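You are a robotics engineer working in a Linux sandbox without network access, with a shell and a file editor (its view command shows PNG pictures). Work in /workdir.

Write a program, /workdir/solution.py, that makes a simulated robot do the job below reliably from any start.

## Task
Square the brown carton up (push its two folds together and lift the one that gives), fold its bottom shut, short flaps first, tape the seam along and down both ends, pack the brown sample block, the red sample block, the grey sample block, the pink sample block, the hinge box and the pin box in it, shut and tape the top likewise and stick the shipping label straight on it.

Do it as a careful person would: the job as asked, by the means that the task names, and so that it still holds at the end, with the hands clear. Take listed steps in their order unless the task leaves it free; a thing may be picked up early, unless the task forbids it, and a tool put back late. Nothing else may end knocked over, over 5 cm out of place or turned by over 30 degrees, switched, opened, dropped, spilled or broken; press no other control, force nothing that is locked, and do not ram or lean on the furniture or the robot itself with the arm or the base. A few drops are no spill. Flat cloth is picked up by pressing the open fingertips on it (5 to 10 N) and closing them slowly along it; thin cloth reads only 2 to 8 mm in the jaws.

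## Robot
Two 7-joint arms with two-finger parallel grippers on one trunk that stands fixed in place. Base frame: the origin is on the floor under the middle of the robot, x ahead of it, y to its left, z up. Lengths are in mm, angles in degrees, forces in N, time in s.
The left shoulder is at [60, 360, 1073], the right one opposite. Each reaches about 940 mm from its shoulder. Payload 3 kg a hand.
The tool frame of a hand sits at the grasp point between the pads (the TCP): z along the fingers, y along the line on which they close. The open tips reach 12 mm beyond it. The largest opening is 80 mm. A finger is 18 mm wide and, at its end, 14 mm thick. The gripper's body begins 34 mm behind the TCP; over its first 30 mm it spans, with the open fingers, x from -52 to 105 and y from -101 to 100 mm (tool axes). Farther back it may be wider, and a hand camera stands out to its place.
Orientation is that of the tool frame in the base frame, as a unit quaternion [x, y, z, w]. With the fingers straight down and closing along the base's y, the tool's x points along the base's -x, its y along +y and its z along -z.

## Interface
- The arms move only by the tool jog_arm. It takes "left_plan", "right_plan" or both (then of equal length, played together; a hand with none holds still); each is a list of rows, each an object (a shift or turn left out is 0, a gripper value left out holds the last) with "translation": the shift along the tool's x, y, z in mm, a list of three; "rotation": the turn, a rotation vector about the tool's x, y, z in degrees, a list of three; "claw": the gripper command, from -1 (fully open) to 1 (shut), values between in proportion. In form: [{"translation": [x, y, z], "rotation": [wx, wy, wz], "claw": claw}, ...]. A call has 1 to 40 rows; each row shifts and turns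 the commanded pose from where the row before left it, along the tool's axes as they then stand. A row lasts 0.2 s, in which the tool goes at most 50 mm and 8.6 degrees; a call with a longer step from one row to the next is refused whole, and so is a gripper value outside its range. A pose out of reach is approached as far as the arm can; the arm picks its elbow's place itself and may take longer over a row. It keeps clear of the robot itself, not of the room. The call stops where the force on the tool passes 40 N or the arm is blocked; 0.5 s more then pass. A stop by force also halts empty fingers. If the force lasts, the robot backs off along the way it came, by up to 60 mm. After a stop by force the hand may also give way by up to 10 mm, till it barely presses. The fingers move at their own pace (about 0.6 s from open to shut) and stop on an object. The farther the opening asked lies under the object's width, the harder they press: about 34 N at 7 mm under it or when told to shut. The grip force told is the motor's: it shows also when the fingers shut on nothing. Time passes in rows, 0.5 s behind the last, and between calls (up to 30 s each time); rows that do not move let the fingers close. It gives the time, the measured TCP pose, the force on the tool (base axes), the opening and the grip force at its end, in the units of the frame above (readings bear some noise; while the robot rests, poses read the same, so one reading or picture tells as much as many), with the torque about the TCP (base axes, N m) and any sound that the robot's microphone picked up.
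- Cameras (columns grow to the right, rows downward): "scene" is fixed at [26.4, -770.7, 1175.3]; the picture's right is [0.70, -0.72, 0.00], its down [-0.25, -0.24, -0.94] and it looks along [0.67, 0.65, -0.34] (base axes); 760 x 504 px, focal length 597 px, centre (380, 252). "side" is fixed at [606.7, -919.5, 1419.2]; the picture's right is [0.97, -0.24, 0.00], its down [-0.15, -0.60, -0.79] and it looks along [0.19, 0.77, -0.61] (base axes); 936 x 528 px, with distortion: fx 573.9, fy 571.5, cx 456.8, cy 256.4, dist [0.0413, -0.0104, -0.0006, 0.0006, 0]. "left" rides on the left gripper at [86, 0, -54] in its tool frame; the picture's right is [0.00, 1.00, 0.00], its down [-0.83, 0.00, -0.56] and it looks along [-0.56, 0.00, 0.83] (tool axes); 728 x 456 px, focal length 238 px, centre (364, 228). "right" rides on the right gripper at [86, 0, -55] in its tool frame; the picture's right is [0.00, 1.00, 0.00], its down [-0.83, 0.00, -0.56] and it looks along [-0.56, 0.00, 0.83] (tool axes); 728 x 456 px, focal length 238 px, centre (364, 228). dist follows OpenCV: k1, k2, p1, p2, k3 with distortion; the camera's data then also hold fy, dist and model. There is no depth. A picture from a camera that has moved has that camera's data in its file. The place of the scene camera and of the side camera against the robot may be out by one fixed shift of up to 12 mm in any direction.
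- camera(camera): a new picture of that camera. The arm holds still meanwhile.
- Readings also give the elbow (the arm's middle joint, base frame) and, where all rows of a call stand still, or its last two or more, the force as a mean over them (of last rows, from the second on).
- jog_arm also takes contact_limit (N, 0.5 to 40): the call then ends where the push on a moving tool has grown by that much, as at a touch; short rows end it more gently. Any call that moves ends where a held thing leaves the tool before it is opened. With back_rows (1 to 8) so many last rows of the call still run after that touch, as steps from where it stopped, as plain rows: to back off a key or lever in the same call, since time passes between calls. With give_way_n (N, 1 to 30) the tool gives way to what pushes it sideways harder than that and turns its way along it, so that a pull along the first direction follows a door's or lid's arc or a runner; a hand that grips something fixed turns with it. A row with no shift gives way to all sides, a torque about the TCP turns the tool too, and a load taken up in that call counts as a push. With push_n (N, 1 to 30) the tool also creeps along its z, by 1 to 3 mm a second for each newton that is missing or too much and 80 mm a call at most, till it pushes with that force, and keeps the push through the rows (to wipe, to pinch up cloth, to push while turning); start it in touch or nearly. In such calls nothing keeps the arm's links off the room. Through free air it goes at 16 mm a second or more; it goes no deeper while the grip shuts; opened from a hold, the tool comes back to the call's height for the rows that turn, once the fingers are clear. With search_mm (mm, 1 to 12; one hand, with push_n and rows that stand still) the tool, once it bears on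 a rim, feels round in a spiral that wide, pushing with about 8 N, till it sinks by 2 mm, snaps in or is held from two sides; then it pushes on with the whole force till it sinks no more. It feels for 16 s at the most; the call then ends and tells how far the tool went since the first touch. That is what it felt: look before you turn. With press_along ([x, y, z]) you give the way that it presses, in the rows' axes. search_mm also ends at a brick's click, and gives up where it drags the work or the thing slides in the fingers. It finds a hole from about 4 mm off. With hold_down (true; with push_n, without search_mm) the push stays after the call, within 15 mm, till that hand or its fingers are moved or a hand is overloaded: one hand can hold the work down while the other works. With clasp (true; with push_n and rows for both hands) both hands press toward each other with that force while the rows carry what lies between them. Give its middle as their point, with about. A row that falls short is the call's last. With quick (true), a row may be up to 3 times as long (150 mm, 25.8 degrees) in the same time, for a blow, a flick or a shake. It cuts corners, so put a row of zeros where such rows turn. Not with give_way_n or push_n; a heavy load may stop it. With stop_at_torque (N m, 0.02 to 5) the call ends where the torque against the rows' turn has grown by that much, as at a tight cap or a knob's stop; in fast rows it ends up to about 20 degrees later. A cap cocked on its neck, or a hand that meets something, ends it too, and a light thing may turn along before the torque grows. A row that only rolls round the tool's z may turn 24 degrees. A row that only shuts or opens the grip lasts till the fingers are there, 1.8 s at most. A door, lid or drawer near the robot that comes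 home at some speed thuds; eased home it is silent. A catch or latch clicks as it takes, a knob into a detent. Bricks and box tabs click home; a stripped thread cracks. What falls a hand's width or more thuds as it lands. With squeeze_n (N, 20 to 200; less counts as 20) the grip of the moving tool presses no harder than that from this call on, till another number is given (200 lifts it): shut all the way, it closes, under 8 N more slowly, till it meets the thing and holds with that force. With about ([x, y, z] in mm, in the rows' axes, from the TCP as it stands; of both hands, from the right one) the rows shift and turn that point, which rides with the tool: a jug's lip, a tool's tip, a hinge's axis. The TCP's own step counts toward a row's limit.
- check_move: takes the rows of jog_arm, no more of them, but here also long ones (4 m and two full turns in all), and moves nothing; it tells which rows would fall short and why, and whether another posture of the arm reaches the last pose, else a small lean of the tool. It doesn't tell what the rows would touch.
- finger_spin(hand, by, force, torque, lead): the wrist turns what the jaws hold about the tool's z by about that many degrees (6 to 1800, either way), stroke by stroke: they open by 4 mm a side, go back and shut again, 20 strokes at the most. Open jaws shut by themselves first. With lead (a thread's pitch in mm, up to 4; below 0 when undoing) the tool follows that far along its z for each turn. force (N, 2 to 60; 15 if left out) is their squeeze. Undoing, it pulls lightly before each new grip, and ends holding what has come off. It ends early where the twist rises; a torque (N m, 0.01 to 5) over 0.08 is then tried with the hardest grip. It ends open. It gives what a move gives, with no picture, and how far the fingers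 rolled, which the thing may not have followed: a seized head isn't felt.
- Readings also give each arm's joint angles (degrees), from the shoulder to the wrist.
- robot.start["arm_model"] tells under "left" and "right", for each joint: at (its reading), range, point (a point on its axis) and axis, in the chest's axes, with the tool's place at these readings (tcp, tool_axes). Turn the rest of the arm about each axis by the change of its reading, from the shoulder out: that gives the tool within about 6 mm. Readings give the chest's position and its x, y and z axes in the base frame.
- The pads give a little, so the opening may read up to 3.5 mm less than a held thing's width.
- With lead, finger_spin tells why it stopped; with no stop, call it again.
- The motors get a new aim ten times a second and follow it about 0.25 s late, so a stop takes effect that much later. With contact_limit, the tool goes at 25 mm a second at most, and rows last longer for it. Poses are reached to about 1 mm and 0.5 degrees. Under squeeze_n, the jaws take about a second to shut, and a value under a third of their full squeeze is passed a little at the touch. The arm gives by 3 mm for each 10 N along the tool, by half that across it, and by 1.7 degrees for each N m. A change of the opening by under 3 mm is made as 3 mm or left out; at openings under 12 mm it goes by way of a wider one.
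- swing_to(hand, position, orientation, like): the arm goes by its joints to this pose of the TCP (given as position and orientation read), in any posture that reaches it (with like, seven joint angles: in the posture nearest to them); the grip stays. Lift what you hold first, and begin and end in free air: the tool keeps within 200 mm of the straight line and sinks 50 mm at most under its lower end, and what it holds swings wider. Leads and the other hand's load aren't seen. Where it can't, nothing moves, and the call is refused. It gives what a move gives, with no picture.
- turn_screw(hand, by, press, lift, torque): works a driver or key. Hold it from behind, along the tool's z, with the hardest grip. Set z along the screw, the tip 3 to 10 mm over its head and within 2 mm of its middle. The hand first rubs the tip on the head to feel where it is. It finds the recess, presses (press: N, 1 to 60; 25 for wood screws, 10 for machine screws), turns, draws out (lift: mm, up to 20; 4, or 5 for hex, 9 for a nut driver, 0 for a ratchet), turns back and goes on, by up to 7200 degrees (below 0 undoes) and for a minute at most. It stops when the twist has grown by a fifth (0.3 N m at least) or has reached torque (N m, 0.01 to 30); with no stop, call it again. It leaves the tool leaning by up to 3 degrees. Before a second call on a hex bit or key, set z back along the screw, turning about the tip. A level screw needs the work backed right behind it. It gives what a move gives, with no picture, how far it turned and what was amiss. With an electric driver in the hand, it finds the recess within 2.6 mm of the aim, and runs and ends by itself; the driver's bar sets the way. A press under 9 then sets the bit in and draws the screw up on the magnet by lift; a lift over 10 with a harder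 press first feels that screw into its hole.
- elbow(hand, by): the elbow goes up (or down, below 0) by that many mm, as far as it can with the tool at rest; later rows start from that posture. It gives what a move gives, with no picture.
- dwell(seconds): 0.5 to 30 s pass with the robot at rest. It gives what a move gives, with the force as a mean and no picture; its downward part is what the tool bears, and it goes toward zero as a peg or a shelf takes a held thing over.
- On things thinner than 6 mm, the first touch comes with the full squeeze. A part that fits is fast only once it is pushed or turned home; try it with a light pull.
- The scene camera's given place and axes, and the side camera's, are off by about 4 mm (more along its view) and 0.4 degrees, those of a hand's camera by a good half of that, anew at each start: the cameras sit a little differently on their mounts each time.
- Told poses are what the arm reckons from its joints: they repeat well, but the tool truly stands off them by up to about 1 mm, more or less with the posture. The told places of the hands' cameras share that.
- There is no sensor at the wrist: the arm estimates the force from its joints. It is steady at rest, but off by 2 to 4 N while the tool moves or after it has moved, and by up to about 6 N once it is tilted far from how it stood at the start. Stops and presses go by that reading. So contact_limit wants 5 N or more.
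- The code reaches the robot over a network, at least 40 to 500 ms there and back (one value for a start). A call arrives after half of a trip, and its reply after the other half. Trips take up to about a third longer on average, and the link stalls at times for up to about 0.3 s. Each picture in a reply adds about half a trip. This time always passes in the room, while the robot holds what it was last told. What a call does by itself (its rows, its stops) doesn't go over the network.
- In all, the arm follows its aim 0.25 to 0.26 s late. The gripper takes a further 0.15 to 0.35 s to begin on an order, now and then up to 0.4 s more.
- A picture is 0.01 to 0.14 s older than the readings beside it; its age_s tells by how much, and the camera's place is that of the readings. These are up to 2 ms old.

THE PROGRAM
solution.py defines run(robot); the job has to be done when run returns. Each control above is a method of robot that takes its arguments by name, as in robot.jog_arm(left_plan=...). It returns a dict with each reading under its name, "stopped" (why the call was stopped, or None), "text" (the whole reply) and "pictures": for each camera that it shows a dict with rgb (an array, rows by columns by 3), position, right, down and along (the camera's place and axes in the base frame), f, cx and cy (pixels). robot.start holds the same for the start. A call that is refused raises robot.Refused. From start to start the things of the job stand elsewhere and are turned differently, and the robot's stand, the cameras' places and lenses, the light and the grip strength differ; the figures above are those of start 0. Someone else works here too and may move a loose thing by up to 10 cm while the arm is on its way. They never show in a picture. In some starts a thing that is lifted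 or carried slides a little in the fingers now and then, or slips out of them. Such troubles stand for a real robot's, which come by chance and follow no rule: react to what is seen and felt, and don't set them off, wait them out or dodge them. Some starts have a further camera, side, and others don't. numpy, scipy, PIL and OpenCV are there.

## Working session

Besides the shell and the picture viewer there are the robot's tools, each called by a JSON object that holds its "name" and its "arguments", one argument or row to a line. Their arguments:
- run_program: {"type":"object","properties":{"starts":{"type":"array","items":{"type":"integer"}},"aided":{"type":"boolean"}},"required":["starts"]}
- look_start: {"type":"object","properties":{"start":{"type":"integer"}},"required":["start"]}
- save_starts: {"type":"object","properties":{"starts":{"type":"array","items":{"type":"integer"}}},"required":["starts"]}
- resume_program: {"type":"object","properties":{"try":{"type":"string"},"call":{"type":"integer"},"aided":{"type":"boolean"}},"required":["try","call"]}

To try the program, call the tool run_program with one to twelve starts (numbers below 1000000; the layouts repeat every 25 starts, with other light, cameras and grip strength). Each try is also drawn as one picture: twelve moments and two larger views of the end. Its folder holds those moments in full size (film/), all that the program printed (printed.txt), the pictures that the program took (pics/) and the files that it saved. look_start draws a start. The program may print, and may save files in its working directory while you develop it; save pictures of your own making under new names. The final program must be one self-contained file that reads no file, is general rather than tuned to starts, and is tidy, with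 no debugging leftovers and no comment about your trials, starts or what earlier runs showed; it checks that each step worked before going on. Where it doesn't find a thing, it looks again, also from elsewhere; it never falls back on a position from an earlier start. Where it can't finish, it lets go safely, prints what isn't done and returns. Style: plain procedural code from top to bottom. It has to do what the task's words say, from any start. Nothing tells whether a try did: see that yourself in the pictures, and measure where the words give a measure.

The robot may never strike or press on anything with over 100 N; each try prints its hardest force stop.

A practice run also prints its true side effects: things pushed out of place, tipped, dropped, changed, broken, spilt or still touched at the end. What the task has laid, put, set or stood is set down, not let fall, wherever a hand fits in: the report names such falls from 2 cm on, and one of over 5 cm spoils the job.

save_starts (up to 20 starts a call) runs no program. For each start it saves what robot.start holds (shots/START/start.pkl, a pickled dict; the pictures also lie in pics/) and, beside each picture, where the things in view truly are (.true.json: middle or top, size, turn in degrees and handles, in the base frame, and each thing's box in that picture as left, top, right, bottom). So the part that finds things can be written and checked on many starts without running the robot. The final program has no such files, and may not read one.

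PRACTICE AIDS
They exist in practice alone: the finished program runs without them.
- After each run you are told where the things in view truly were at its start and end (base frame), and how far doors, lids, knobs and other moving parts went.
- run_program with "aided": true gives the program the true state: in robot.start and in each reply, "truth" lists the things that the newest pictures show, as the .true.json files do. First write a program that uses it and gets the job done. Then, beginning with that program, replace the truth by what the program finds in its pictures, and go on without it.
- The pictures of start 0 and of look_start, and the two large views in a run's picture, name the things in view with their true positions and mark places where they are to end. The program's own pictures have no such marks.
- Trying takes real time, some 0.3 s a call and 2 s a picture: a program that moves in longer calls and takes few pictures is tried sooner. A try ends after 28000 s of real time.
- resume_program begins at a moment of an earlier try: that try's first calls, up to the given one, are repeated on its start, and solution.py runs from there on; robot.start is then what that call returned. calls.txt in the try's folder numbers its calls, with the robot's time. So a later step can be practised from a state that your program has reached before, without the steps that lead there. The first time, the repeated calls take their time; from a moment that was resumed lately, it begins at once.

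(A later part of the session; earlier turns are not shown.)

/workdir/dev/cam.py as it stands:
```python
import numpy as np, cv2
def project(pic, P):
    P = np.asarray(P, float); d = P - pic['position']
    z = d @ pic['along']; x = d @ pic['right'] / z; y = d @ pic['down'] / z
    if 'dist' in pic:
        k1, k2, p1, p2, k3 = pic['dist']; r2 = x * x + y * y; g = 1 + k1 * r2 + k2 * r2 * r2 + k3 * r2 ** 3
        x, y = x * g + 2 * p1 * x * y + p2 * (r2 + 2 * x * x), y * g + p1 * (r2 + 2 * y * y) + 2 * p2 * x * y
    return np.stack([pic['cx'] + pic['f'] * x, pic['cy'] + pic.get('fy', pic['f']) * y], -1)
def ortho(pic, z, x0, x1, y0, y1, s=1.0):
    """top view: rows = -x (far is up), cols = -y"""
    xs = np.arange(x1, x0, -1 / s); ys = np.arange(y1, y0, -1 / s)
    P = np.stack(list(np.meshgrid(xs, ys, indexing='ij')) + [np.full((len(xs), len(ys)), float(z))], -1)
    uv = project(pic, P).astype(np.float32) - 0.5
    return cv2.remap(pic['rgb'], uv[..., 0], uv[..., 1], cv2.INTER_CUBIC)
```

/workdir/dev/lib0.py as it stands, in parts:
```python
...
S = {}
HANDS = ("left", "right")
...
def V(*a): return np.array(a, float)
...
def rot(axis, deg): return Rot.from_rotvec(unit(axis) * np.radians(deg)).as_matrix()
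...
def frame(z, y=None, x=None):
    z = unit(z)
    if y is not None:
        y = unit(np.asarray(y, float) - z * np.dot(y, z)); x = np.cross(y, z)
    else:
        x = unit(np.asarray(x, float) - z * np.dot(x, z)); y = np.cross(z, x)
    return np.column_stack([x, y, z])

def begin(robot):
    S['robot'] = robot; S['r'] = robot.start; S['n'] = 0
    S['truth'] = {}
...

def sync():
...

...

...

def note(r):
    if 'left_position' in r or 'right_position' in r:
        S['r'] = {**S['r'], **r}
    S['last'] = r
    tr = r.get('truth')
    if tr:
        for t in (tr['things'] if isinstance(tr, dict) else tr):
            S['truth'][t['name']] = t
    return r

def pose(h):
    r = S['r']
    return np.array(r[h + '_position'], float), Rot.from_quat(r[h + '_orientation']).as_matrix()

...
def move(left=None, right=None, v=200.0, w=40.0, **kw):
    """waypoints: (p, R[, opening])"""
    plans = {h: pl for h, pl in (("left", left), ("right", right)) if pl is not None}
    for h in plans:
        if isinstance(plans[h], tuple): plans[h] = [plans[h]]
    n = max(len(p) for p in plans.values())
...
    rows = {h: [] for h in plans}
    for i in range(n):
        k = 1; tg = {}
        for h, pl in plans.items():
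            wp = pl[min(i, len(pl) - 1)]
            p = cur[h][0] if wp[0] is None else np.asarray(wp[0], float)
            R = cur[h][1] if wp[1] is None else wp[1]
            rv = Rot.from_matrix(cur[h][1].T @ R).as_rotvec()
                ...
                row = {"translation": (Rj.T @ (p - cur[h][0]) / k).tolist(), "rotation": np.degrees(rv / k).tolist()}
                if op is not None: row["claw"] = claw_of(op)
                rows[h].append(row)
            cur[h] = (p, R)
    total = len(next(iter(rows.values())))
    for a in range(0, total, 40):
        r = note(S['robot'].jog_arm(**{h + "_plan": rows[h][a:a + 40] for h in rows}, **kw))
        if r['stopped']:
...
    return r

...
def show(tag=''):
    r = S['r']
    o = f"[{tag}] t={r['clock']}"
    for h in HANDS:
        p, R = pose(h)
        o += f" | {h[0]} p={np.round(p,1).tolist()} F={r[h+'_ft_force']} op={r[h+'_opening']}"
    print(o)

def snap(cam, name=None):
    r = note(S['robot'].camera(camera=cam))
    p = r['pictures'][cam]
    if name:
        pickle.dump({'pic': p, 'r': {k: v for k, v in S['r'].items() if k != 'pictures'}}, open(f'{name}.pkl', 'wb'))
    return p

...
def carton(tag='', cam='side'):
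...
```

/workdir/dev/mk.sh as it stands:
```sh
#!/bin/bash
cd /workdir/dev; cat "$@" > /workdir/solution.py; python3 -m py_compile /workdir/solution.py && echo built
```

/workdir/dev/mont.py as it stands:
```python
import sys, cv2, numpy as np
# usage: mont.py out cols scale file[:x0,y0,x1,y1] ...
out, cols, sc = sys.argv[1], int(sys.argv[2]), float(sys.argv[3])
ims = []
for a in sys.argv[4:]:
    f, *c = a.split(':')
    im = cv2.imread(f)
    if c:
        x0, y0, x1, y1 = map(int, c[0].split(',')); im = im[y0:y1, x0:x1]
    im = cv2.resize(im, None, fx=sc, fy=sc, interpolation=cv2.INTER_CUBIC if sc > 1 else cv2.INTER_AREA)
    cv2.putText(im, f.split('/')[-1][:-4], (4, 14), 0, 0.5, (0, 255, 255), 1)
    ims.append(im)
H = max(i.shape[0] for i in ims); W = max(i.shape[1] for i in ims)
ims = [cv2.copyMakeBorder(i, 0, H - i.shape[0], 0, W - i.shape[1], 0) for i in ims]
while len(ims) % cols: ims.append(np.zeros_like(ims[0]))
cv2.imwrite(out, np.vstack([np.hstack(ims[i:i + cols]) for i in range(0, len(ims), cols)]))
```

{"name": "run_program", "arguments": {
  "starts": [2],
  "aided": true
}}

```text
start 2: the program ran to its end; ended at 22 s after 19 calls; force stops 1, the hardest at 44 N; side effects: none; picture: runs/007_start2/film.png
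truly, at the start (base frame, mm): brown carton middle [735.0, -205.0, 742.0], turned -90.0 degrees; sample block middle [592.0, 147.0, 751.0], turned 164.0 degrees; brown carton inside top [690.0, -205.0, 828.0], turned -90.0 degrees; sample block middle [670.0, -5.0, 751.0], turned -103.0 degrees; sample block middle [708.0, 196.0, 751.0], turned 53.0 degrees; sample block middle [654.0, 75.0, 751.0], turned 2.0 degrees; hinge box middle [773.0, 30.0, 756.0], turned -86.0 degrees; pin box middle [847.0, 160.0, 756.0], turned 83.0 degrees; shipping label middle [865.0, 25.0, 815.0], turned -90.0 degrees; brown carton back bottom flap middle [641.0, -375.0, 752.0], turned to 0.0 degrees (shut 90.0, open 0.0); brown carton right bottom flap middle [645.0, -410.0, 745.0], turned to -0.0 degrees (shut 90.0, open 0.0); brown carton back wall middle [735.0, -375.0, 752.0], turned to 178.0 degrees (shut 90.0, open 0.0); brown carton front bottom flap middle [641.0, -205.0, 742.0], turned to 0.0 degrees (shut 90.0, open 0.0); brown carton left bottom flap middle [645.0, -170.0, 749.0], turned to 0.0 degrees (shut 90.0, open 0.0); brown carton right wall middle [735.0, -410.0, 745.0], turned to 2.0 degrees (shut 90.0, open 0.0); brown carton left wall middle [735.0, -170.0, 749.0], turned to 2.0 degrees (shut 90.0, open 0.0)
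truly, at the end (base frame, mm): brown carton middle [740.0, -187.0, 742.0], turned -90.0 degrees; sample block middle [592.0, 147.0, 751.0], turned 164.0 degrees; brown carton inside top [695.0, -187.0, 829.0], turned -90.0 degrees; sample block middle [670.0, -5.0, 751.0], turned -103.0 degrees; sample block middle [708.0, 196.0, 751.0], turned 53.0 degrees; sample block middle [654.0, 75.0, 751.0], turned 2.0 degrees; hinge box middle [773.0, 30.0, 756.0], turned -86.0 degrees; pin box middle [847.0, 160.0, 756.0], turned 83.0 degrees; shipping label middle [865.0, 25.0, 815.0], turned -90.0 degrees; brown carton left wall middle [740.0, -152.0, 749.0], turned to 2.0 degrees (shut 90.0, open 0.0); brown carton left bottom flap middle [650.0, -151.0, 748.0], turned to 0.3 degrees (shut 90.0, open 0.0); brown carton left top flap middle [830.0, -153.0, 748.0], turned to 0.3 degrees (shut 90.0, open 0.0); brown carton front bottom flap middle [646.0, -186.0, 742.0], turned to -0.0 degrees (shut 90.0, open 0.0); red tape gun middle [729.0, -626.0, 769.0], turned 10.0 degrees; brown carton right wall middle [738.0, -392.0, 745.0], turned to 2.0 degrees (shut 90.0, open 0.0); brown carton front top flap middle [833.0, -188.0, 742.0], turned to -0.0 degrees (shut 90.0, open 0.0)
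truly, parts that move: brown carton back bottom flap turns from 90 (shut) to 0 (open) degrees: 0 at the start, 0 to 0 on the way, 0 at the end; brown carton right bottom flap turns from 90 (shut) to 0 (open) degrees: -0 at the start, -0 to -0 on the way, -0 at the end; brown carton back wall turns from 90 (shut) to 0 (open) degrees: 178 at the start, 177.9 to 178 on the way, 177.9 at the end; brown carton front bottom flap turns from 90 (shut) to 0 (open) degrees: 0 at the start, 0 to 0 on the way, -0 at the end; brown carton left bottom flap turns from 90 (shut) to 0 (open) degrees: 0 at the start, 0 to 0.3 on the way, 0.3 at the end; brown carton right wall turns from 90 (shut) to 0 (open) degrees: 2 at the start, 2 to 2.1 on the way, 2 at the end; brown carton left wall turns from 90 (shut) to 0 (open) degrees: 2 at the start, 2 to 2.1 on the way, 2 at the end; brown carton left top flap turns from 90 (shut) to 0 (open) degrees: 0 at the start, 0 to 0.3 on the way, 0.3 at the end
[] t=4.0 | l p=[714.7, -66.2, 757.0] F=[0.5, -1.1, -0.1] op=19.8 | r p=[714.6, -514.8, 756.4] F=[-0.8, 0.2, -0.6] op=20.1
[] t=5.0 | l p=[714.5, -74.1, 754.7] F=[-1.0, 1.6, 0.5] op=19.8 | r p=[715.3, -508.3, 755.5] F=[-0.3, -0.5, -0.8] op=20.1
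  STOPPED stopped in row 1 (right hand): the force on the tool changed by as much as was asked; the commanded pose now lies on the row's line, as far along as the tool got
[touch] t=6.5 | l p=[715.7, -71.7, 755.0] F=[-1.3, 0.4, 0.2] op=19.8 | r p=[713.7, -500.0, 754.9] F=[0.5, -0.1, -0.3] op=20.4
<touch> c=[736.0, -200.0, 742.0] yaw=-90.0 tilt=0 bw=178 lbf=0 ltf=0 lw=2 rbf=-0 rw=2
[6] t=7.7 | l p=[716.1, -71.1, 754.7] F=[-1.1, 1.9, 0.1] op=19.8 | r p=[714.7, -498.8, 766.4] F=[0.2, -3.1, -1.2] op=20.4
<6> c=[736.0, -200.0, 745.0] yaw=-90.0 tilt=2 bw=178 lbf=0 ltf=0 lw=2 rbf=-0 rw=2
[12] t=9.1 | l p=[716.1, -69.8, 754.9] F=[-1.9, 5.4, 1.2] op=19.8 | r p=[714.0, -496.5, 784.4] F=[-0.6, -6.7, -1.2] op=20.1
<12> c=[736.0, -198.0, 750.0] yaw=-90.0 tilt=4 bw=178 lbf=0 ltf=0 lw=2 rbf=-0 rw=2
[20] t=10.5 | l p=[717.1, -67.9, 754.6] F=[-1.3, 8.4, 0.6] op=19.8 | r p=[713.6, -492.0, 808.9] F=[0.1, -8.9, 0.0] op=20.1
<20> c=[737.0, -196.0, 757.0] yaw=-90.0 tilt=8 bw=178 lbf=0 ltf=0 lw=2 rbf=-0 rw=2
[30] t=12.1 | l p=[718.2, -63.5, 754.6] F=[-2.9, 17.8, 2.4] op=19.8 | r p=[713.7, -482.8, 835.7] F=[0.9, -20.2, 2.1] op=20.1
<30> c=[738.0, -190.0, 765.0] yaw=-90.0 tilt=11 bw=178 lbf=0 ltf=0 lw=2 rbf=-0 rtf=-0 rw=2
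  STOPPED stopped in row 6 (right hand): the force on the tool passed its limit at 44 N (the readings are from after the stop); the commanded pose is now the measured one
[45] t=14.1 | l p=[720.3, -55.0, 754.5] F=[-1.5, 4.3, 1.9] op=19.8 | r p=[714.3, -467.2, 867.4] F=[-1.3, -3.8, 0.6] op=20.4
<45> c=[740.0, -180.0, 774.0] yaw=-91.0 tilt=16 bw=178 fbf=0 lbf=0 ltf=0 lw=2 rbf=-0 rw=2
[] t=16.0 | l p=[720.3, -56.4, 754.8] F=[-1.3, 0.5, 0.9] op=19.8 | r p=[713.5, -509.1, 869.2] F=[0.2, 1.3, -0.5] op=20.1
<rel> c=[740.0, -187.0, 742.0] yaw=-90.0 tilt=0 fbf=-0 ftf=-0 lbf=0 ltf=0 lw=2 rbf=-0
<rel2> c=[740.0, -187.0, 742.0] yaw=-90.0 tilt=0 fbf=-0 ftf=-0 lbf=0 ltf=0 lw=2 rbf=-0
```

```bash
cd /workdir/dev; python3 - <<'EOF'
s=open('lib0.py').read()
s=s.replace("    note(robot.start)\n","    note(robot.start); sync()\n\ndef sync():\n    S['cmd'] = {h: pose(h) for h in HANDS}\n\ndef cmd(h): return S['cmd'][h][0].copy(), S['cmd'][h][1].copy()\n\ndef force(h): return np.array(S['r'][h + '_ft_force'])\n")
s=s.replace("cur = {h: pose(h) for h in plans}","cur = {h: cmd(h) for h in plans}")
s=s.replace("""            print('  STOPPED', r['stopped']); break
    return r""","""            print('  STOPPED', r['stopped'][:95]); sync(); return r
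    S['cmd'].update(cur)
    return r""")
open('lib0.py','w').write(s)
EOF
cat > e3.py <<'EOF'

def run(robot):
    begin(robot)
    R = frame(-Z, x=Y)
    move(left=[(V(715, -66, 900), R, 20), (V(715, -66, 757), R, 20)], right=[(V(715, -515, 900), R, 20), (V(715, -515, 757), R, 20)])
    move(left=(V(715, -76, 754), R), right=(V(715, -504, 757), R), v=30); show()
    for d in (4, 7, 10, 12, 14, 16):
        move(left=(V(715, -76 - d, 754), R), right=(V(715, -504 + d, 757), R), v=10); show(d); carton(d, 'right')
    for z in (1, 2, 4, 8, 14):
        move(left=(V(715, -76 - d, 754), R), right=(V(715, -504 + d, 757 + z), R), v=10); show(z); carton(z, 'right')
EOF
./mk.sh lib0.py e3.py
```

```text
built
```

{"name": "run_program", "arguments": {
  "starts": [2],
  "aided": true
}}

```text
start 2: the program ran to its end; ended at 17 s after 24 calls; force stops 0; side effects: sp carton is still touched; sp carton right is still touched; sp carton back is still touched; sp carton left is still touched; picture: runs/008_start2/film.png
truly, at the start (base frame, mm): brown carton middle [735.0, -205.0, 742.0], turned -90.0 degrees; sample block middle [592.0, 147.0, 751.0], turned 164.0 degrees; brown carton inside top [690.0, -205.0, 828.0], turned -90.0 degrees; sample block middle [670.0, -5.0, 751.0], turned -103.0 degrees; sample block middle [708.0, 196.0, 751.0], turned 53.0 degrees; sample block middle [654.0, 75.0, 751.0], turned 2.0 degrees; hinge box middle [773.0, 30.0, 756.0], turned -86.0 degrees; pin box middle [847.0, 160.0, 756.0], turned 83.0 degrees; shipping label middle [865.0, 25.0, 815.0], turned -90.0 degrees; brown carton back bottom flap middle [641.0, -375.0, 752.0], turned to 0.0 degrees (shut 90.0, open 0.0); brown carton right bottom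 flap middle [645.0, -410.0, 745.0], turned to -0.0 degrees (shut 90.0, open 0.0); brown carton back wall middle [735.0, -375.0, 752.0], turned to 178.0 degrees (shut 90.0, open 0.0); brown carton front bottom flap middle [641.0, -205.0, 742.0], turned to 0.0 degrees (shut 90.0, open 0.0); brown carton left bottom flap middle [645.0, -170.0, 749.0], turned to 0.0 degrees (shut 90.0, open 0.0); brown carton right wall middle [735.0, -410.0, 745.0], turned to 2.0 degrees (shut 90.0, open 0.0); brown carton left wall middle [735.0, -170.0, 749.0], turned to 2.0 degrees (shut 90.0, open 0.0)
truly, at the end (base frame, mm): brown carton middle [739.0, -207.0, 742.0], turned -91.0 degrees; sample block middle [592.0, 147.0, 751.0], turned 164.0 degrees; brown carton inside top [694.0, -206.0, 828.0], turned -91.0 degrees; sample block middle [670.0, -5.0, 751.0], turned -103.0 degrees; sample block middle [708.0, 196.0, 751.0], turned 53.0 degrees; sample block middle [654.0, 75.0, 751.0], turned 2.0 degrees; hinge box middle [773.0, 30.0, 756.0], turned -86.0 degrees; pin box middle [847.0, 160.0, 756.0], turned 83.0 degrees; shipping label middle [865.0, 25.0, 815.0], turned -90.0 degrees; brown carton left wall middle [739.0, -171.0, 757.0], turned to 7.6 degrees (shut 90.0, open 0.0); brown carton left bottom flap middle [649.0, -170.0, 757.0], turned to 0.0 degrees (shut 90.0, open 0.0); brown carton right bottom flap middle [646.0, -410.0, 753.0], turned to -0.0 degrees (shut 90.0, open 0.0); red tape gun middle [729.0, -626.0, 769.0], turned 10.0 degrees; brown carton back wall middle [736.0, -375.0, 768.0], turned to 172.4 degrees (shut 90.0, open 0.0); brown carton left top flap middle [829.0, -172.0, 757.0], turned to 0.0 degrees (shut 90.0, open 0.0); brown carton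 back bottom flap middle [643.0, -374.0, 768.0], turned to 0.0 degrees (shut 90.0, open 0.0)
truly, parts that move: brown carton back bottom flap turns from 90 (shut) to 0 (open) degrees: 0 at the start, 0 to 0 on the way, 0 at the end; brown carton right bottom flap turns from 90 (shut) to 0 (open) degrees: -0 at the start, -0 to -0 on the way, -0 at the end; brown carton back wall turns from 90 (shut) to 0 (open) degrees: 178 at the start, 172.4 to 178 on the way, 172.4 at the end; brown carton front bottom flap turns from 90 (shut) to 0 (open) degrees: 0 at the start, 0 to 0 on the way, 0 at the end; brown carton left bottom flap turns from 90 (shut) to 0 (open) degrees: 0 at the start, 0 to 0 on the way, 0 at the end; brown carton right wall turns from 90 (shut) to 0 (open) degrees: 2 at the start, 2 to 7.6 on the way, 7.6 at the end; brown carton left wall turns from 90 (shut) to 0 (open) degrees: 2 at the start, 2 to 7.6 on the way, 7.6 at the end; brown carton left top flap turns from 90 (shut) to 0 (open) degrees: 0 at the start, 0 to 0 on the way, 0 at the end
[] t=5.0 | l p=[714.7, -75.8, 753.9] F=[-0.4, 1.0, 0.1] op=19.8 | r p=[714.3, -504.0, 756.4] F=[-0.1, 0.0, -1.0] op=20.1
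[4] t=6.0 | l p=[716.6, -76.6, 754.1] F=[-0.9, 9.0, 1.1] op=19.8 | r p=[714.0, -504.3, 756.8] F=[1.4, -9.0, -0.5] op=20.4
<4> c=[736.0, -205.0, 742.0] yaw=-90.0 tilt=0 bw=178 lbf=0 ltf=0 lw=2 rbf=-0 rw=2
[7] t=7.2 | l p=[717.6, -77.1, 754.1] F=[-1.4, 14.8, 2.7] op=19.8 | r p=[714.3, -504.5, 757.3] F=[1.3, -15.0, 0.2] op=20.4
<7> c=[737.0, -206.0, 742.0] yaw=-90.0 tilt=0 bw=178 lbf=0 ltf=0 lw=2 rbf=-0 rw=2
[10] t=8.4 | l p=[718.5, -77.1, 754.0] F=[-0.1, 19.8, 2.7] op=19.8 | r p=[714.3, -504.5, 757.5] F=[1.5, -19.1, 0.5] op=20.4
<10> c=[738.0, -206.0, 742.0] yaw=-91.0 tilt=0 bw=178 lbf=0 ltf=0 lw=2 rbf=-0 rw=2
[12] t=9.6 | l p=[719.5, -77.5, 754.0] F=[-2.9, 24.1, 4.3] op=19.8 | r p=[713.3, -505.1, 757.4] F=[1.3, -23.0, -0.4] op=20.4
<12> c=[738.0, -206.0, 742.0] yaw=-91.0 tilt=0 bw=178 lbf=0 ltf=0 lw=2 rbf=-0 rw=2
[14] t=10.6 | l p=[719.5, -77.6, 754.1] F=[-2.4, 28.3, 4.9] op=19.8 | r p=[713.1, -505.2, 757.9] F=[1.0, -26.9, -0.5] op=20.4
<14> c=[738.0, -206.0, 742.0] yaw=-91.0 tilt=0 bw=178 lbf=0 ltf=0 lw=2 rbf=-0 rw=2
[16] t=11.6 | l p=[719.9, -77.9, 754.1] F=[-2.3, 32.3, 5.8] op=19.8 | r p=[713.2, -505.4, 758.2] F=[1.3, -30.8, 0.3] op=20.4
<16> c=[738.0, -207.0, 742.0] yaw=-91.0 tilt=0 bw=178 lbf=0 ltf=0 lw=2 rbf=-0 rw=2
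[1] t=12.6 | l p=[720.0, -78.0, 754.1] F=[-1.8, 31.9, 5.5] op=19.8 | r p=[712.8, -505.4, 758.7] F=[2.3, -31.2, 0.4] op=20.4
<1> c=[738.0, -207.0, 742.0] yaw=-91.0 tilt=0 bw=177 lbf=0 ltf=0 lw=3 rbf=-0 rw=3
[2] t=13.6 | l p=[720.0, -78.0, 754.1] F=[-1.0, 31.3, 5.2] op=19.8 | r p=[713.0, -505.3, 760.6] F=[2.4, -30.5, 1.1] op=20.4
<2> c=[738.0, -207.0, 742.0] yaw=-91.0 tilt=0 bw=177 lbf=0 ltf=0 lw=3 rbf=-0 rw=3
[4] t=14.6 | l p=[720.0, -78.0, 754.1] F=[-0.9, 31.5, 5.1] op=19.8 | r p=[712.9, -505.2, 762.8] F=[1.5, -30.1, 0.7] op=20.4
<4> c=[738.0, -207.0, 742.0] yaw=-91.0 tilt=0 bw=176 lbf=0 ltf=0 lw=4 rbf=-0 rw=4
[8] t=15.8 | l p=[720.0, -78.0, 754.1] F=[-1.0, 31.4, 5.1] op=19.8 | r p=[713.3, -504.9, 767.0] F=[1.0, -30.4, 0.4] op=20.4
<8> c=[738.0, -207.0, 742.0] yaw=-91.0 tilt=0 bw=174 lbf=0 ltf=0 lw=6 rbf=-0 rw=6
[14] t=17.2 | l p=[720.0, -78.1, 754.1] F=[-1.1, 31.3, 5.3] op=19.8 | r p=[714.2, -504.4, 773.2] F=[0.8, -29.0, 1.3] op=20.4
<14> c=[739.0, -207.0, 742.0] yaw=-91.0 tilt=0 bw=172 lbf=0 ltf=0 lw=8 rbf=-0 rw=8
```

```bash
cd /workdir/dev; cat > e3.py <<'EOF'

def run(robot):
    begin(robot)
    R = frame(-Z, x=Y)
    move(left=[(V(715, -66, 900), R, 20), (V(715, -66, 757), R, 20)], right=[(V(715, -515, 900), R, 20), (V(715, -515, 757), R, 20)])
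    move(left=(V(715, -76, 754), R), right=(V(715, -504, 757), R), v=30)
    for th, d in ((2, 15), (8, 15), (14, 10), (20, 7), (30, 5), (40, 4), (50, 4)):
        a = np.radians(th)
        q = V(715, -504 + d + 170 * (1 - np.cos(a)), 757 + 170 * (np.sin(a) - 0.035))
        move(left=(V(715, -76 - d, 754), R), right=(q, R), v=20); show(th); carton(th, 'right')
    snap('scene')
    for th in (45, 40, 30, 20):
        a = np.radians(th)
        q = V(715, -506 + 170 * (1 - np.cos(a)), 757 + 170 * (np.sin(a) - 0.035))
        move(right=(q, R), v=20); show(th); carton(th, 'right')
    move(right=(q + V(0, -30, 0), R), v=50); show(); carton('rel', 'right')
    robot.dwell(seconds=10); carton('rel2', 'right')
EOF
./mk.sh lib0.py e3.py
```

```text
built
```

{"name": "run_program", "arguments": {
  "starts": [2],
  "aided": true
}}

```text
start 2: the program ran to its end; ended at 40 s after 29 calls; force stops 0; side effects: none; picture: runs/009_start2/film.png
truly, at the start (base frame, mm): brown carton middle [735.0, -205.0, 742.0], turned -90.0 degrees; sample block middle [592.0, 147.0, 751.0], turned 164.0 degrees; brown carton inside top [690.0, -205.0, 828.0], turned -90.0 degrees; sample block middle [670.0, -5.0, 751.0], turned -103.0 degrees; sample block middle [708.0, 196.0, 751.0], turned 53.0 degrees; sample block middle [654.0, 75.0, 751.0], turned 2.0 degrees; hinge box middle [773.0, 30.0, 756.0], turned -86.0 degrees; pin box middle [847.0, 160.0, 756.0], turned 83.0 degrees; shipping label middle [865.0, 25.0, 815.0], turned -90.0 degrees; brown carton back bottom flap middle [641.0, -375.0, 752.0], turned to 0.0 degrees (shut 90.0, open 0.0); brown carton right bottom flap middle [645.0, -410.0, 745.0], turned to -0.0 degrees (shut 90.0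, open 0.0); brown carton back wall middle [735.0, -375.0, 752.0], turned to 178.0 degrees (shut 90.0, open 0.0); brown carton front bottom flap middle [641.0, -205.0, 742.0], turned to 0.0 degrees (shut 90.0, open 0.0); brown carton left bottom flap middle [645.0, -170.0, 749.0], turned to 0.0 degrees (shut 90.0, open 0.0); brown carton right wall middle [735.0, -410.0, 745.0], turned to 2.0 degrees (shut 90.0, open 0.0); brown carton left wall middle [735.0, -170.0, 749.0], turned to 2.0 degrees (shut 90.0, open 0.0)
truly, at the end (base frame, mm): brown carton middle [736.0, -210.0, 742.0], turned -90.0 degrees; sample block middle [592.0, 147.0, 751.0], turned 164.0 degrees; brown carton inside top [691.0, -210.0, 828.0], turned -90.0 degrees; sample block middle [613.0, -34.0, 751.0], turned -104.0 degrees; sample block middle [708.0, 196.0, 751.0], turned 53.0 degrees; sample block middle [654.0, 75.0, 751.0], turned 2.0 degrees; hinge box middle [773.0, 30.0, 756.0], turned -86.0 degrees; pin box middle [847.0, 160.0, 756.0], turned 83.0 degrees; shipping label middle [865.0, 25.0, 815.0], turned -90.0 degrees; brown carton left wall middle [736.0, -173.0, 764.0], turned to 12.4 degrees (shut 90.0, open 0.0); red tape gun middle [729.0, -626.0, 769.0], turned 10.0 degrees; brown carton left bottom flap middle [646.0, -173.0, 764.0], turned to 0.0 degrees (shut 90.0, open 0.0); brown carton right wall middle [736.0, -414.0, 760.0], turned to 12.4 degrees (shut 90.0, open 0.0); brown carton right bottom flap middle [646.0, -414.0, 760.0], turned to -0.0 degrees (shut 90.0, open 0.0); brown carton left top flap middle [826.0, -173.0, 764.0], turned to 0.0 degrees (shut 90.0, open 0.0); brown carton front bottom flap middle [642.0, -211.0, 742.0], turned to 0.0 degrees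 (shut 90.0, open 0.0)
truly, parts that move: brown carton back bottom flap turns from 90 (shut) to 0 (open) degrees: 0 at the start, 0 to 0 on the way, 0 at the end; brown carton right bottom flap turns from 90 (shut) to 0 (open) degrees: -0 at the start, -0 to -0 on the way, -0 at the end; brown carton back wall turns from 90 (shut) to 0 (open) degrees: 178 at the start, 128.9 to 178 on the way, 158.2 at the end; brown carton front bottom flap turns from 90 (shut) to 0 (open) degrees: 0 at the start, 0 to 0 on the way, 0 at the end; brown carton left bottom flap turns from 90 (shut) to 0 (open) degrees: 0 at the start, 0 to 0 on the way, 0 at the end; brown carton right wall turns from 90 (shut) to 0 (open) degrees: 2 at the start, 2 to 51.1 on the way, 12.4 at the end; brown carton left wall turns from 90 (shut) to 0 (open) degrees: 2 at the start, 2 to 51.2 on the way, 12.4 at the end; brown carton left top flap turns from 90 (shut) to 0 (open) degrees: 0 at the start, 0 to 0 on the way, 0 at the end
=[739.0, -206.0, 742.0] yaw=-91.0 tilt=0 bw=178 lbf=0 ltf=0 lw=2 rbf=-0 rw=2
[8] t=8.2 | l p=[720.1, -78.0, 754.1] F=[-2.0, 29.6, 4.6] op=19.8 | r p=[713.6, -503.3, 776.8] F=[0.3, -27.9, 1.7] op=20.4
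<8> c=[739.0, -206.0, 742.0] yaw=-91.0 tilt=0 bw=171 lbf=0 ltf=0 lw=9 rbf=-0 rw=9
[14] t=10.0 | l p=[718.7, -77.2, 754.1] F=[-0.5, 18.9, 2.8] op=19.8 | r p=[714.2, -500.1, 793.6] F=[0.5, -19.1, 2.0] op=20.4
<14> c=[738.0, -206.0, 742.0] yaw=-91.0 tilt=0 bw=165 lbf=0 ltf=0 lw=15 rbf=-0 rw=15
[20] t=11.8 | l p=[717.8, -76.7, 753.8] F=[-0.6, 14.4, 2.5] op=19.8 | r p=[714.7, -494.5, 811.5] F=[0.1, -15.5, 3.2] op=20.4
<20> c=[737.0, -206.0, 742.0] yaw=-90.0 tilt=0 bw=159 lbf=0 ltf=0 lw=21 rbf=-0 rw=21
[30] t=14.2 | l p=[716.9, -76.2, 753.8] F=[-1.0, 11.6, 2.6] op=19.8 | r p=[715.0, -482.3, 838.4] F=[-0.5, -10.8, 2.6] op=20.4
<30> c=[737.0, -206.0, 742.0] yaw=-90.0 tilt=0 bw=149 lbf=0 ltf=0 lw=31 rbf=-0 rtf=-0 rw=31
[40] t=16.6 | l p=[716.8, -76.0, 753.6] F=[-0.8, 10.0, 2.0] op=19.8 | r p=[715.0, -464.7, 863.4] F=[0.6, -8.6, 5.0] op=20.4
<40> c=[737.0, -206.0, 742.0] yaw=-90.0 tilt=0 bw=139 lbf=0 ltf=0 lw=41 rbf=-0 rtf=-0 rw=41
[50] t=19.0 | l p=[717.3, -76.2, 753.3] F=[-1.9, 11.9, 1.5] op=19.8 | r p=[715.1, -445.5, 883.4] F=[0.8, -10.5, 4.0] op=20.4
<50> c=[737.0, -207.0, 742.0] yaw=-90.0 tilt=0 bw=129 lbf=0 ltf=0 lw=51 rbf=-0 rtf=-0 rw=51
[45] t=21.0 | l p=[715.4, -79.4, 753.6] F=[-0.2, 3.3, -0.1] op=19.8 | r p=[715.0, -457.8, 871.3] F=[1.0, -2.8, 0.4] op=20.1
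<45> c=[736.0, -210.0, 742.0] yaw=-90.0 tilt=0 bw=133 lbf=0 ltf=0 lw=47 rbf=-0 rtf=-0 rw=47
[40] t=22.6 | l p=[715.2, -79.8, 753.7] F=[-0.7, 3.5, 0.9] op=19.8 | r p=[715.0, -468.4, 860.0] F=[1.5, -4.5, 1.6] op=20.4
<40> c=[736.0, -210.0, 742.0] yaw=-90.0 tilt=0 bw=138 lbf=0 ltf=0 lw=42 rbf=-0 rtf=-0 rw=42
[30] t=24.9 | l p=[715.3, -79.7, 754.0] F=[-0.5, 3.3, 0.5] op=19.8 | r p=[714.7, -484.6, 836.5] F=[0.4, -4.5, 0.9] op=20.4
<30> c=[736.0, -209.0, 742.0] yaw=-90.0 tilt=0 bw=148 lbf=0 ltf=0 lw=32 rbf=-0 rtf=-0 rw=32
[20] t=27.3 | l p=[715.3, -79.7, 754.1] F=[-0.6, 3.7, 1.0] op=19.8 | r p=[714.6, -497.3, 809.0] F=[0.5, -3.0, 1.4] op=20.4
<20> c=[736.0, -209.0, 742.0] yaw=-90.0 tilt=0 bw=158 lbf=0 ltf=0 lw=22 rbf=-0 rw=22
[] t=28.7 | l p=[714.9, -80.8, 753.7] F=[-0.1, 0.2, 0.2] op=19.8 | r p=[714.5, -525.6, 808.2] F=[0.5, -0.2, -0.2] op=20.1
<rel> c=[736.0, -210.0, 742.0] yaw=-90.0 tilt=0 fbf=0 lbf=0 ltf=0 lw=12 rbf=-0 rw=12
<rel2> c=[736.0, -210.0, 742.0] yaw=-90.0 tilt=0 fbf=0 lbf=0 ltf=0 lw=12 rbf=-0 rw=12
```

```bash
cd /workdir/dev
cat > e3.py <<'EOF'

def run(robot):
    begin(robot)
    R = frame(-Z, x=Y)
    move(left=[(V(735, -66, 900), R, 40), (V(735, -66, 757), R, 40)], right=[(V(735, -515, 900), R, 40), (V(735, -515, 757), R, 40)])
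    move(left=(V(735, -76, 754), R), right=(V(735, -504, 757), R), v=30)
    for th, d in ((2, 15), (8, 15), (14, 10), (20, 7), (30, 6)):
        a = np.radians(th)
        q = V(735, -504 + d + 170 * (1 - np.cos(a)), 757 + 170 * (np.sin(a) - 0.035))
        move(left=(V(735, -76 - d, 754), R), right=(q, R), v=20)
    c = V(715, -280, 930)
    def at(th, tl, d=5):
        D = np.sqrt(240**2 + 170**2 + 2 * 240 * 170 * np.cos(np.radians(th)))
        RL = rot(X, -tl) @ R
        return dict(left=(c + Y * (D / 2 + 2 - d) + RL @ V(9, 0, -5), RL), right=(c - Y * (D / 2 + 2 - d) + R @ V(-9, 0, -1), R))
    move(**at(30, 0), v=60); show(); carton(30, 'right')
    for th, tl in ((45, 0), (60, 8), (75, 15), (90, 22)):
        move(**at(th, tl), v=40); show(th); carton(th, 'right')
    snap('scene'); snap('side')
    robot.dwell(seconds=3)
    for th, tl in ((75, 15), (60, 8), (45, 0), (30, 0)):
        move(**at(th, tl, 2), v=40); show(th); carton(th, 'right')
    robot.dwell(seconds=3); carton('rel2', 'scene')
EOF
./mk.sh lib0.py e3.py
```

```text
built
```

{"name": "run_program", "arguments": {
  "starts": [2],
  "aided": true
}}

```text
start 2: the program ran to its end; ended at 36 s after 30 calls; force stops 0; side effects: none; picture: runs/010_start2/film.png
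truly, at the start (base frame, mm): brown carton middle [735.0, -205.0, 742.0], turned -90.0 degrees; sample block middle [592.0, 147.0, 751.0], turned 164.0 degrees; brown carton inside top [690.0, -205.0, 828.0], turned -90.0 degrees; sample block middle [670.0, -5.0, 751.0], turned -103.0 degrees; sample block middle [708.0, 196.0, 751.0], turned 53.0 degrees; sample block middle [654.0, 75.0, 751.0], turned 2.0 degrees; hinge box middle [773.0, 30.0, 756.0], turned -86.0 degrees; pin box middle [847.0, 160.0, 756.0], turned 83.0 degrees; shipping label middle [865.0, 25.0, 815.0], turned -90.0 degrees; brown carton back bottom flap middle [641.0, -375.0, 752.0], turned to 0.0 degrees (shut 90.0, open 0.0); brown carton right bottom flap middle [645.0, -410.0, 745.0], turned to -0.0 degrees (shut 90.0, open 0.0); brown carton back wall middle [735.0, -375.0, 752.0], turned to 178.0 degrees (shut 90.0, open 0.0); brown carton front bottom flap middle [641.0, -205.0, 742.0], turned to 0.0 degrees (shut 90.0, open 0.0); brown carton left bottom flap middle [645.0, -170.0, 749.0], turned to 0.0 degrees (shut 90.0, open 0.0); brown carton right wall middle [735.0, -410.0, 745.0], turned to 2.0 degrees (shut 90.0, open 0.0); brown carton left wall middle [735.0, -170.0, 749.0], turned to 2.0 degrees (shut 90.0, open 0.0)
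truly, at the end (base frame, mm): brown carton middle [734.0, -198.0, 742.0], turned -90.0 degrees; sample block middle [592.0, 147.0, 751.0], turned 164.0 degrees; brown carton inside top [690.0, -198.0, 828.0], turned -90.0 degrees; sample block middle [670.0, -5.0, 751.0], turned -103.0 degrees; sample block middle [708.0, 196.0, 751.0], turned 53.0 degrees; sample block middle [654.0, 75.0, 751.0], turned 2.0 degrees; hinge box middle [773.0, 30.0, 756.0], turned -86.0 degrees; pin box middle [847.0, 160.0, 756.0], turned 83.0 degrees; shipping label middle [865.0, 25.0, 815.0], turned -90.0 degrees; red tape gun middle [729.0, -626.0, 769.0], turned 10.0 degrees; brown carton right wall middle [735.0, -403.0, 745.0], turned to 2.0 degrees (shut 90.0, open 0.0); brown carton right bottom flap middle [645.0, -403.0, 745.0], turned to 0.1 degrees (shut 90.0, open 0.0); brown carton left wall middle [734.0, -163.0, 749.0], turned to 2.0 degrees (shut 90.0, open 0.0); brown carton back wall middle [735.0, -368.0, 752.0], turned to 178.0 degrees (shut 90.0, open 0.0); brown carton left bottom flap middle [644.0, -163.0, 749.0], turned to 0.1 degrees (shut 90.0, open 0.0); brown carton back bottom flap middle [641.0, -368.0, 751.0], turned to 0.2 degrees (shut 90.0, open 0.0)
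truly, parts that move: brown carton back bottom flap turns from 90 (shut) to 0 (open) degrees: 0 at the start, 0 to 0.2 on the way, 0.2 at the end; brown carton right bottom flap turns from 90 (shut) to 0 (open) degrees: -0 at the start, -0 to 0.1 on the way, 0.1 at the end; brown carton back wall turns from 90 (shut) to 0 (open) degrees: 178 at the start, 178 to 178 on the way, 178 at the end; brown carton front bottom flap turns from 90 (shut) to 0 (open) degrees: 0 at the start, 0 to 0 on the way, 0 at the end; brown carton left bottom flap turns from 90 (shut) to 0 (open) degrees: 0 at the start, 0 to 0.1 on the way, 0.1 at the end; brown carton right wall turns from 90 (shut) to 0 (open) degrees: 2 at the start, 2 to 2 on the way, 2 at the end; brown carton left wall turns from 90 (shut) to 0 (open) degrees: 2 at the start, 2 to 2 on the way, 2 at the end; brown carton left top flap turns from 90 (shut) to 0 (open) degrees: 0 at the start, 0 to 0.1 on the way, 0.1 at the end
[] t=17.4 | l p=[711.9, -57.6, 936.7] F=[-0.2, -1.0, 1.2] op=39.9 | r p=[715.8, -492.6, 930.0] F=[-0.5, -0.1, -0.6] op=39.9
<30> c=[734.0, -198.0, 742.0] yaw=-90.0 tilt=0 bbf=0 bw=178 lbf=0 lw=2 rbf=0 rw=2
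[45] t=18.6 | l p=[712.3, -65.9, 936.5] F=[0.2, 0.6, -0.8] op=39.9 | r p=[715.5, -484.5, 930.3] F=[0.7, -1.0, -0.6] op=39.9
<45> c=[734.0, -198.0, 742.0] yaw=-90.0 tilt=0 bbf=0 bw=178 lbf=0 lw=2 rbf=0 rw=2
[60] t=19.8 | l p=[711.8, -77.2, 935.0] F=[-1.1, -1.1, 0.9] op=39.9 | r p=[715.5, -472.7, 930.3] F=[-0.3, -0.4, 0.2] op=39.9
<60> c=[734.0, -198.0, 742.0] yaw=-90.0 tilt=0 bbf=0 bw=178 lbf=0 lw=2 rbf=0 rw=2
[75] t=21.0 | l p=[712.1, -91.4, 934.1] F=[-1.0, -0.6, 1.6] op=39.9 | r p=[716.0, -458.7, 930.2] F=[1.0, 0.0, -0.2] op=39.9
<75> c=[734.0, -198.0, 742.0] yaw=-90.0 tilt=0 bbf=0 bw=178 lbf=0 lw=2 rbf=0 rtf=0 rw=2
[90] t=22.4 | l p=[712.5, -107.1, 933.5] F=[-1.8, -0.5, 1.3] op=39.9 | r p=[715.8, -441.1, 930.0] F=[0.3, -0.5, -0.4] op=39.9
<90> c=[734.0, -198.0, 742.0] yaw=-90.0 tilt=0 bbf=0 bw=178 lbf=0 lw=2 rbf=0 rtf=0 rw=2
[75] t=27.8 | l p=[712.1, -87.3, 934.0] F=[-0.6, -0.2, 0.8] op=39.9 | r p=[715.7, -461.4, 930.3] F=[0.9, 0.3, 0.3] op=39.9
<75> c=[734.0, -198.0, 742.0] yaw=-90.0 tilt=0 bbf=0 bw=178 lbf=0 lw=2 rbf=0 rtf=0 rw=2
[60] t=28.9 | l p=[712.1, -73.5, 935.4] F=[-0.9, -0.1, 0.4] op=39.9 | r p=[715.6, -475.9, 930.1] F=[1.0, 0.8, -0.2] op=39.9
<60> c=[734.0, -198.0, 742.0] yaw=-90.0 tilt=0 bbf=0 bw=178 lbf=0 lw=2 rbf=0 rw=2
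[45] t=30.1 | l p=[712.0, -63.2, 936.9] F=[-1.2, 0.2, 1.6] op=39.9 | r p=[715.8, -487.4, 930.1] F=[0.4, 1.0, 0.9] op=39.9
<45> c=[734.0, -198.0, 742.0] yaw=-90.0 tilt=0 bbf=0 bw=178 lbf=0 lw=2 rbf=0 rw=2
[30] t=31.3 | l p=[711.9, -54.7, 937.2] F=[-0.3, -0.4, 1.0] op=39.9 | r p=[715.2, -496.3, 929.9] F=[-0.1, 0.7, -0.6] op=39.9
<30> c=[734.0, -198.0, 742.0] yaw=-90.0 tilt=0 bbf=0 bw=178 lbf=0 lw=2 rbf=0 rw=2
<rel2> c=[734.0, -198.0, 742.0] yaw=-90.0 tilt=0 bbf=0 bw=178 lbf=0 lw=2 rbf=0 rw=2
```

```bash
cd /workdir; ls runs/010_start2/film; cat runs/010_start2/calls.txt | head -12 | tr '\n' ';'; python3 -c "
import cv2; print(cv2.imread('runs/010_start2/film.png').shape)"; f=$(ls runs/010_start2/film/* | sed -n '3,6p'); python3 dev/mont.py tmp/a.png 2 0.8 $f
```

```text
00_0s.png
01_5s.png
02_11s.png
03_11s.png
04_17s.png
05_22s.png
06_23s.png
07_28s.png
08_35s.png
09_35s.png
10_35s.png
11_36s.png
1 4.0 s jog_arm;2 5.2 s jog_arm;3 6.4 s jog_arm;4 8.0 s jog_arm;5 9.6 s jog_arm;6 11.2 s jog_arm;7 13.5 s jog_arm;8 17.4 s jog_arm;9 17.5 s camera;10 18.6 s jog_arm;11 18.7 s camera;12 19.8 s jog_arm;(1000, 1280, 3)
```

View /workdir/tmp/a.png

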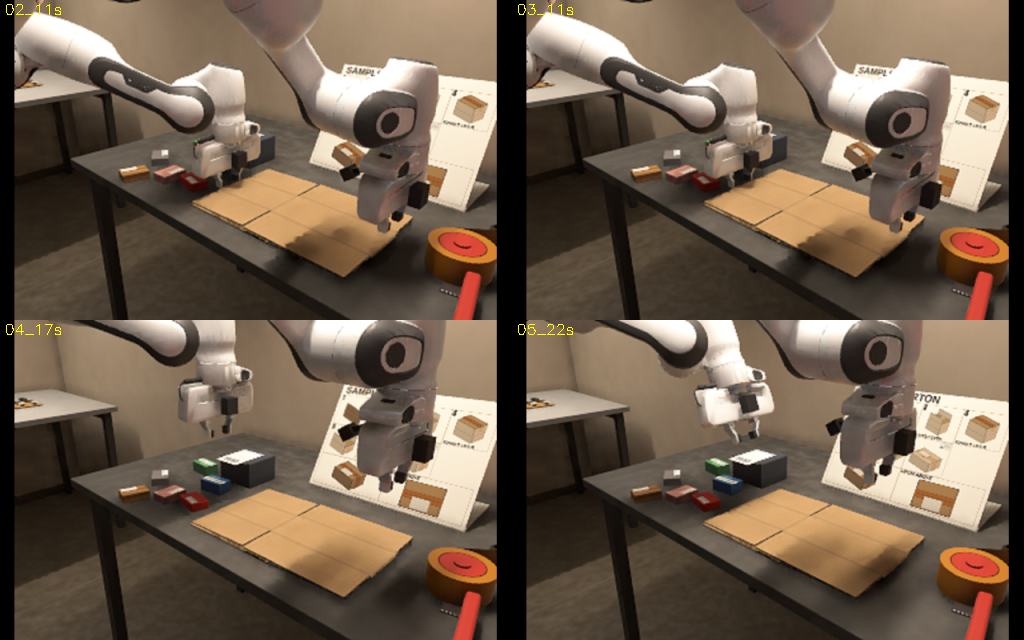

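```bash
cd /workdir/dev; python3 - <<'EOF'
s=open('lib0.py').read()
s=s.replace("    S['last'] = r\n","""    S['last'] = r
    if 'left_position' in r:
        with open('trace.txt', 'a') as f:
            f.write(f"{r['clock']} " + ' | '.join(f"{r[h + '_position']} F{r[h + '_ft_force']} T{r[h + '_ft_torque']} o{r[h + '_opening']} q{[round(a) for a in r[h + '_joint angles']]}" for h in HANDS) + f" {r.get('stopped') or ''}\\n")
""")
open('lib0.py','w').write(s)
s=open('e3.py').read().replace('V(735,','V(715,').replace('R, 40)','R, 20)').replace('c = V(715, -280, 930)','c = V(700, -280, 930)')
open('e3.py','w').write(s)
EOF
./mk.sh lib0.py e3.py
```

```text
built
```

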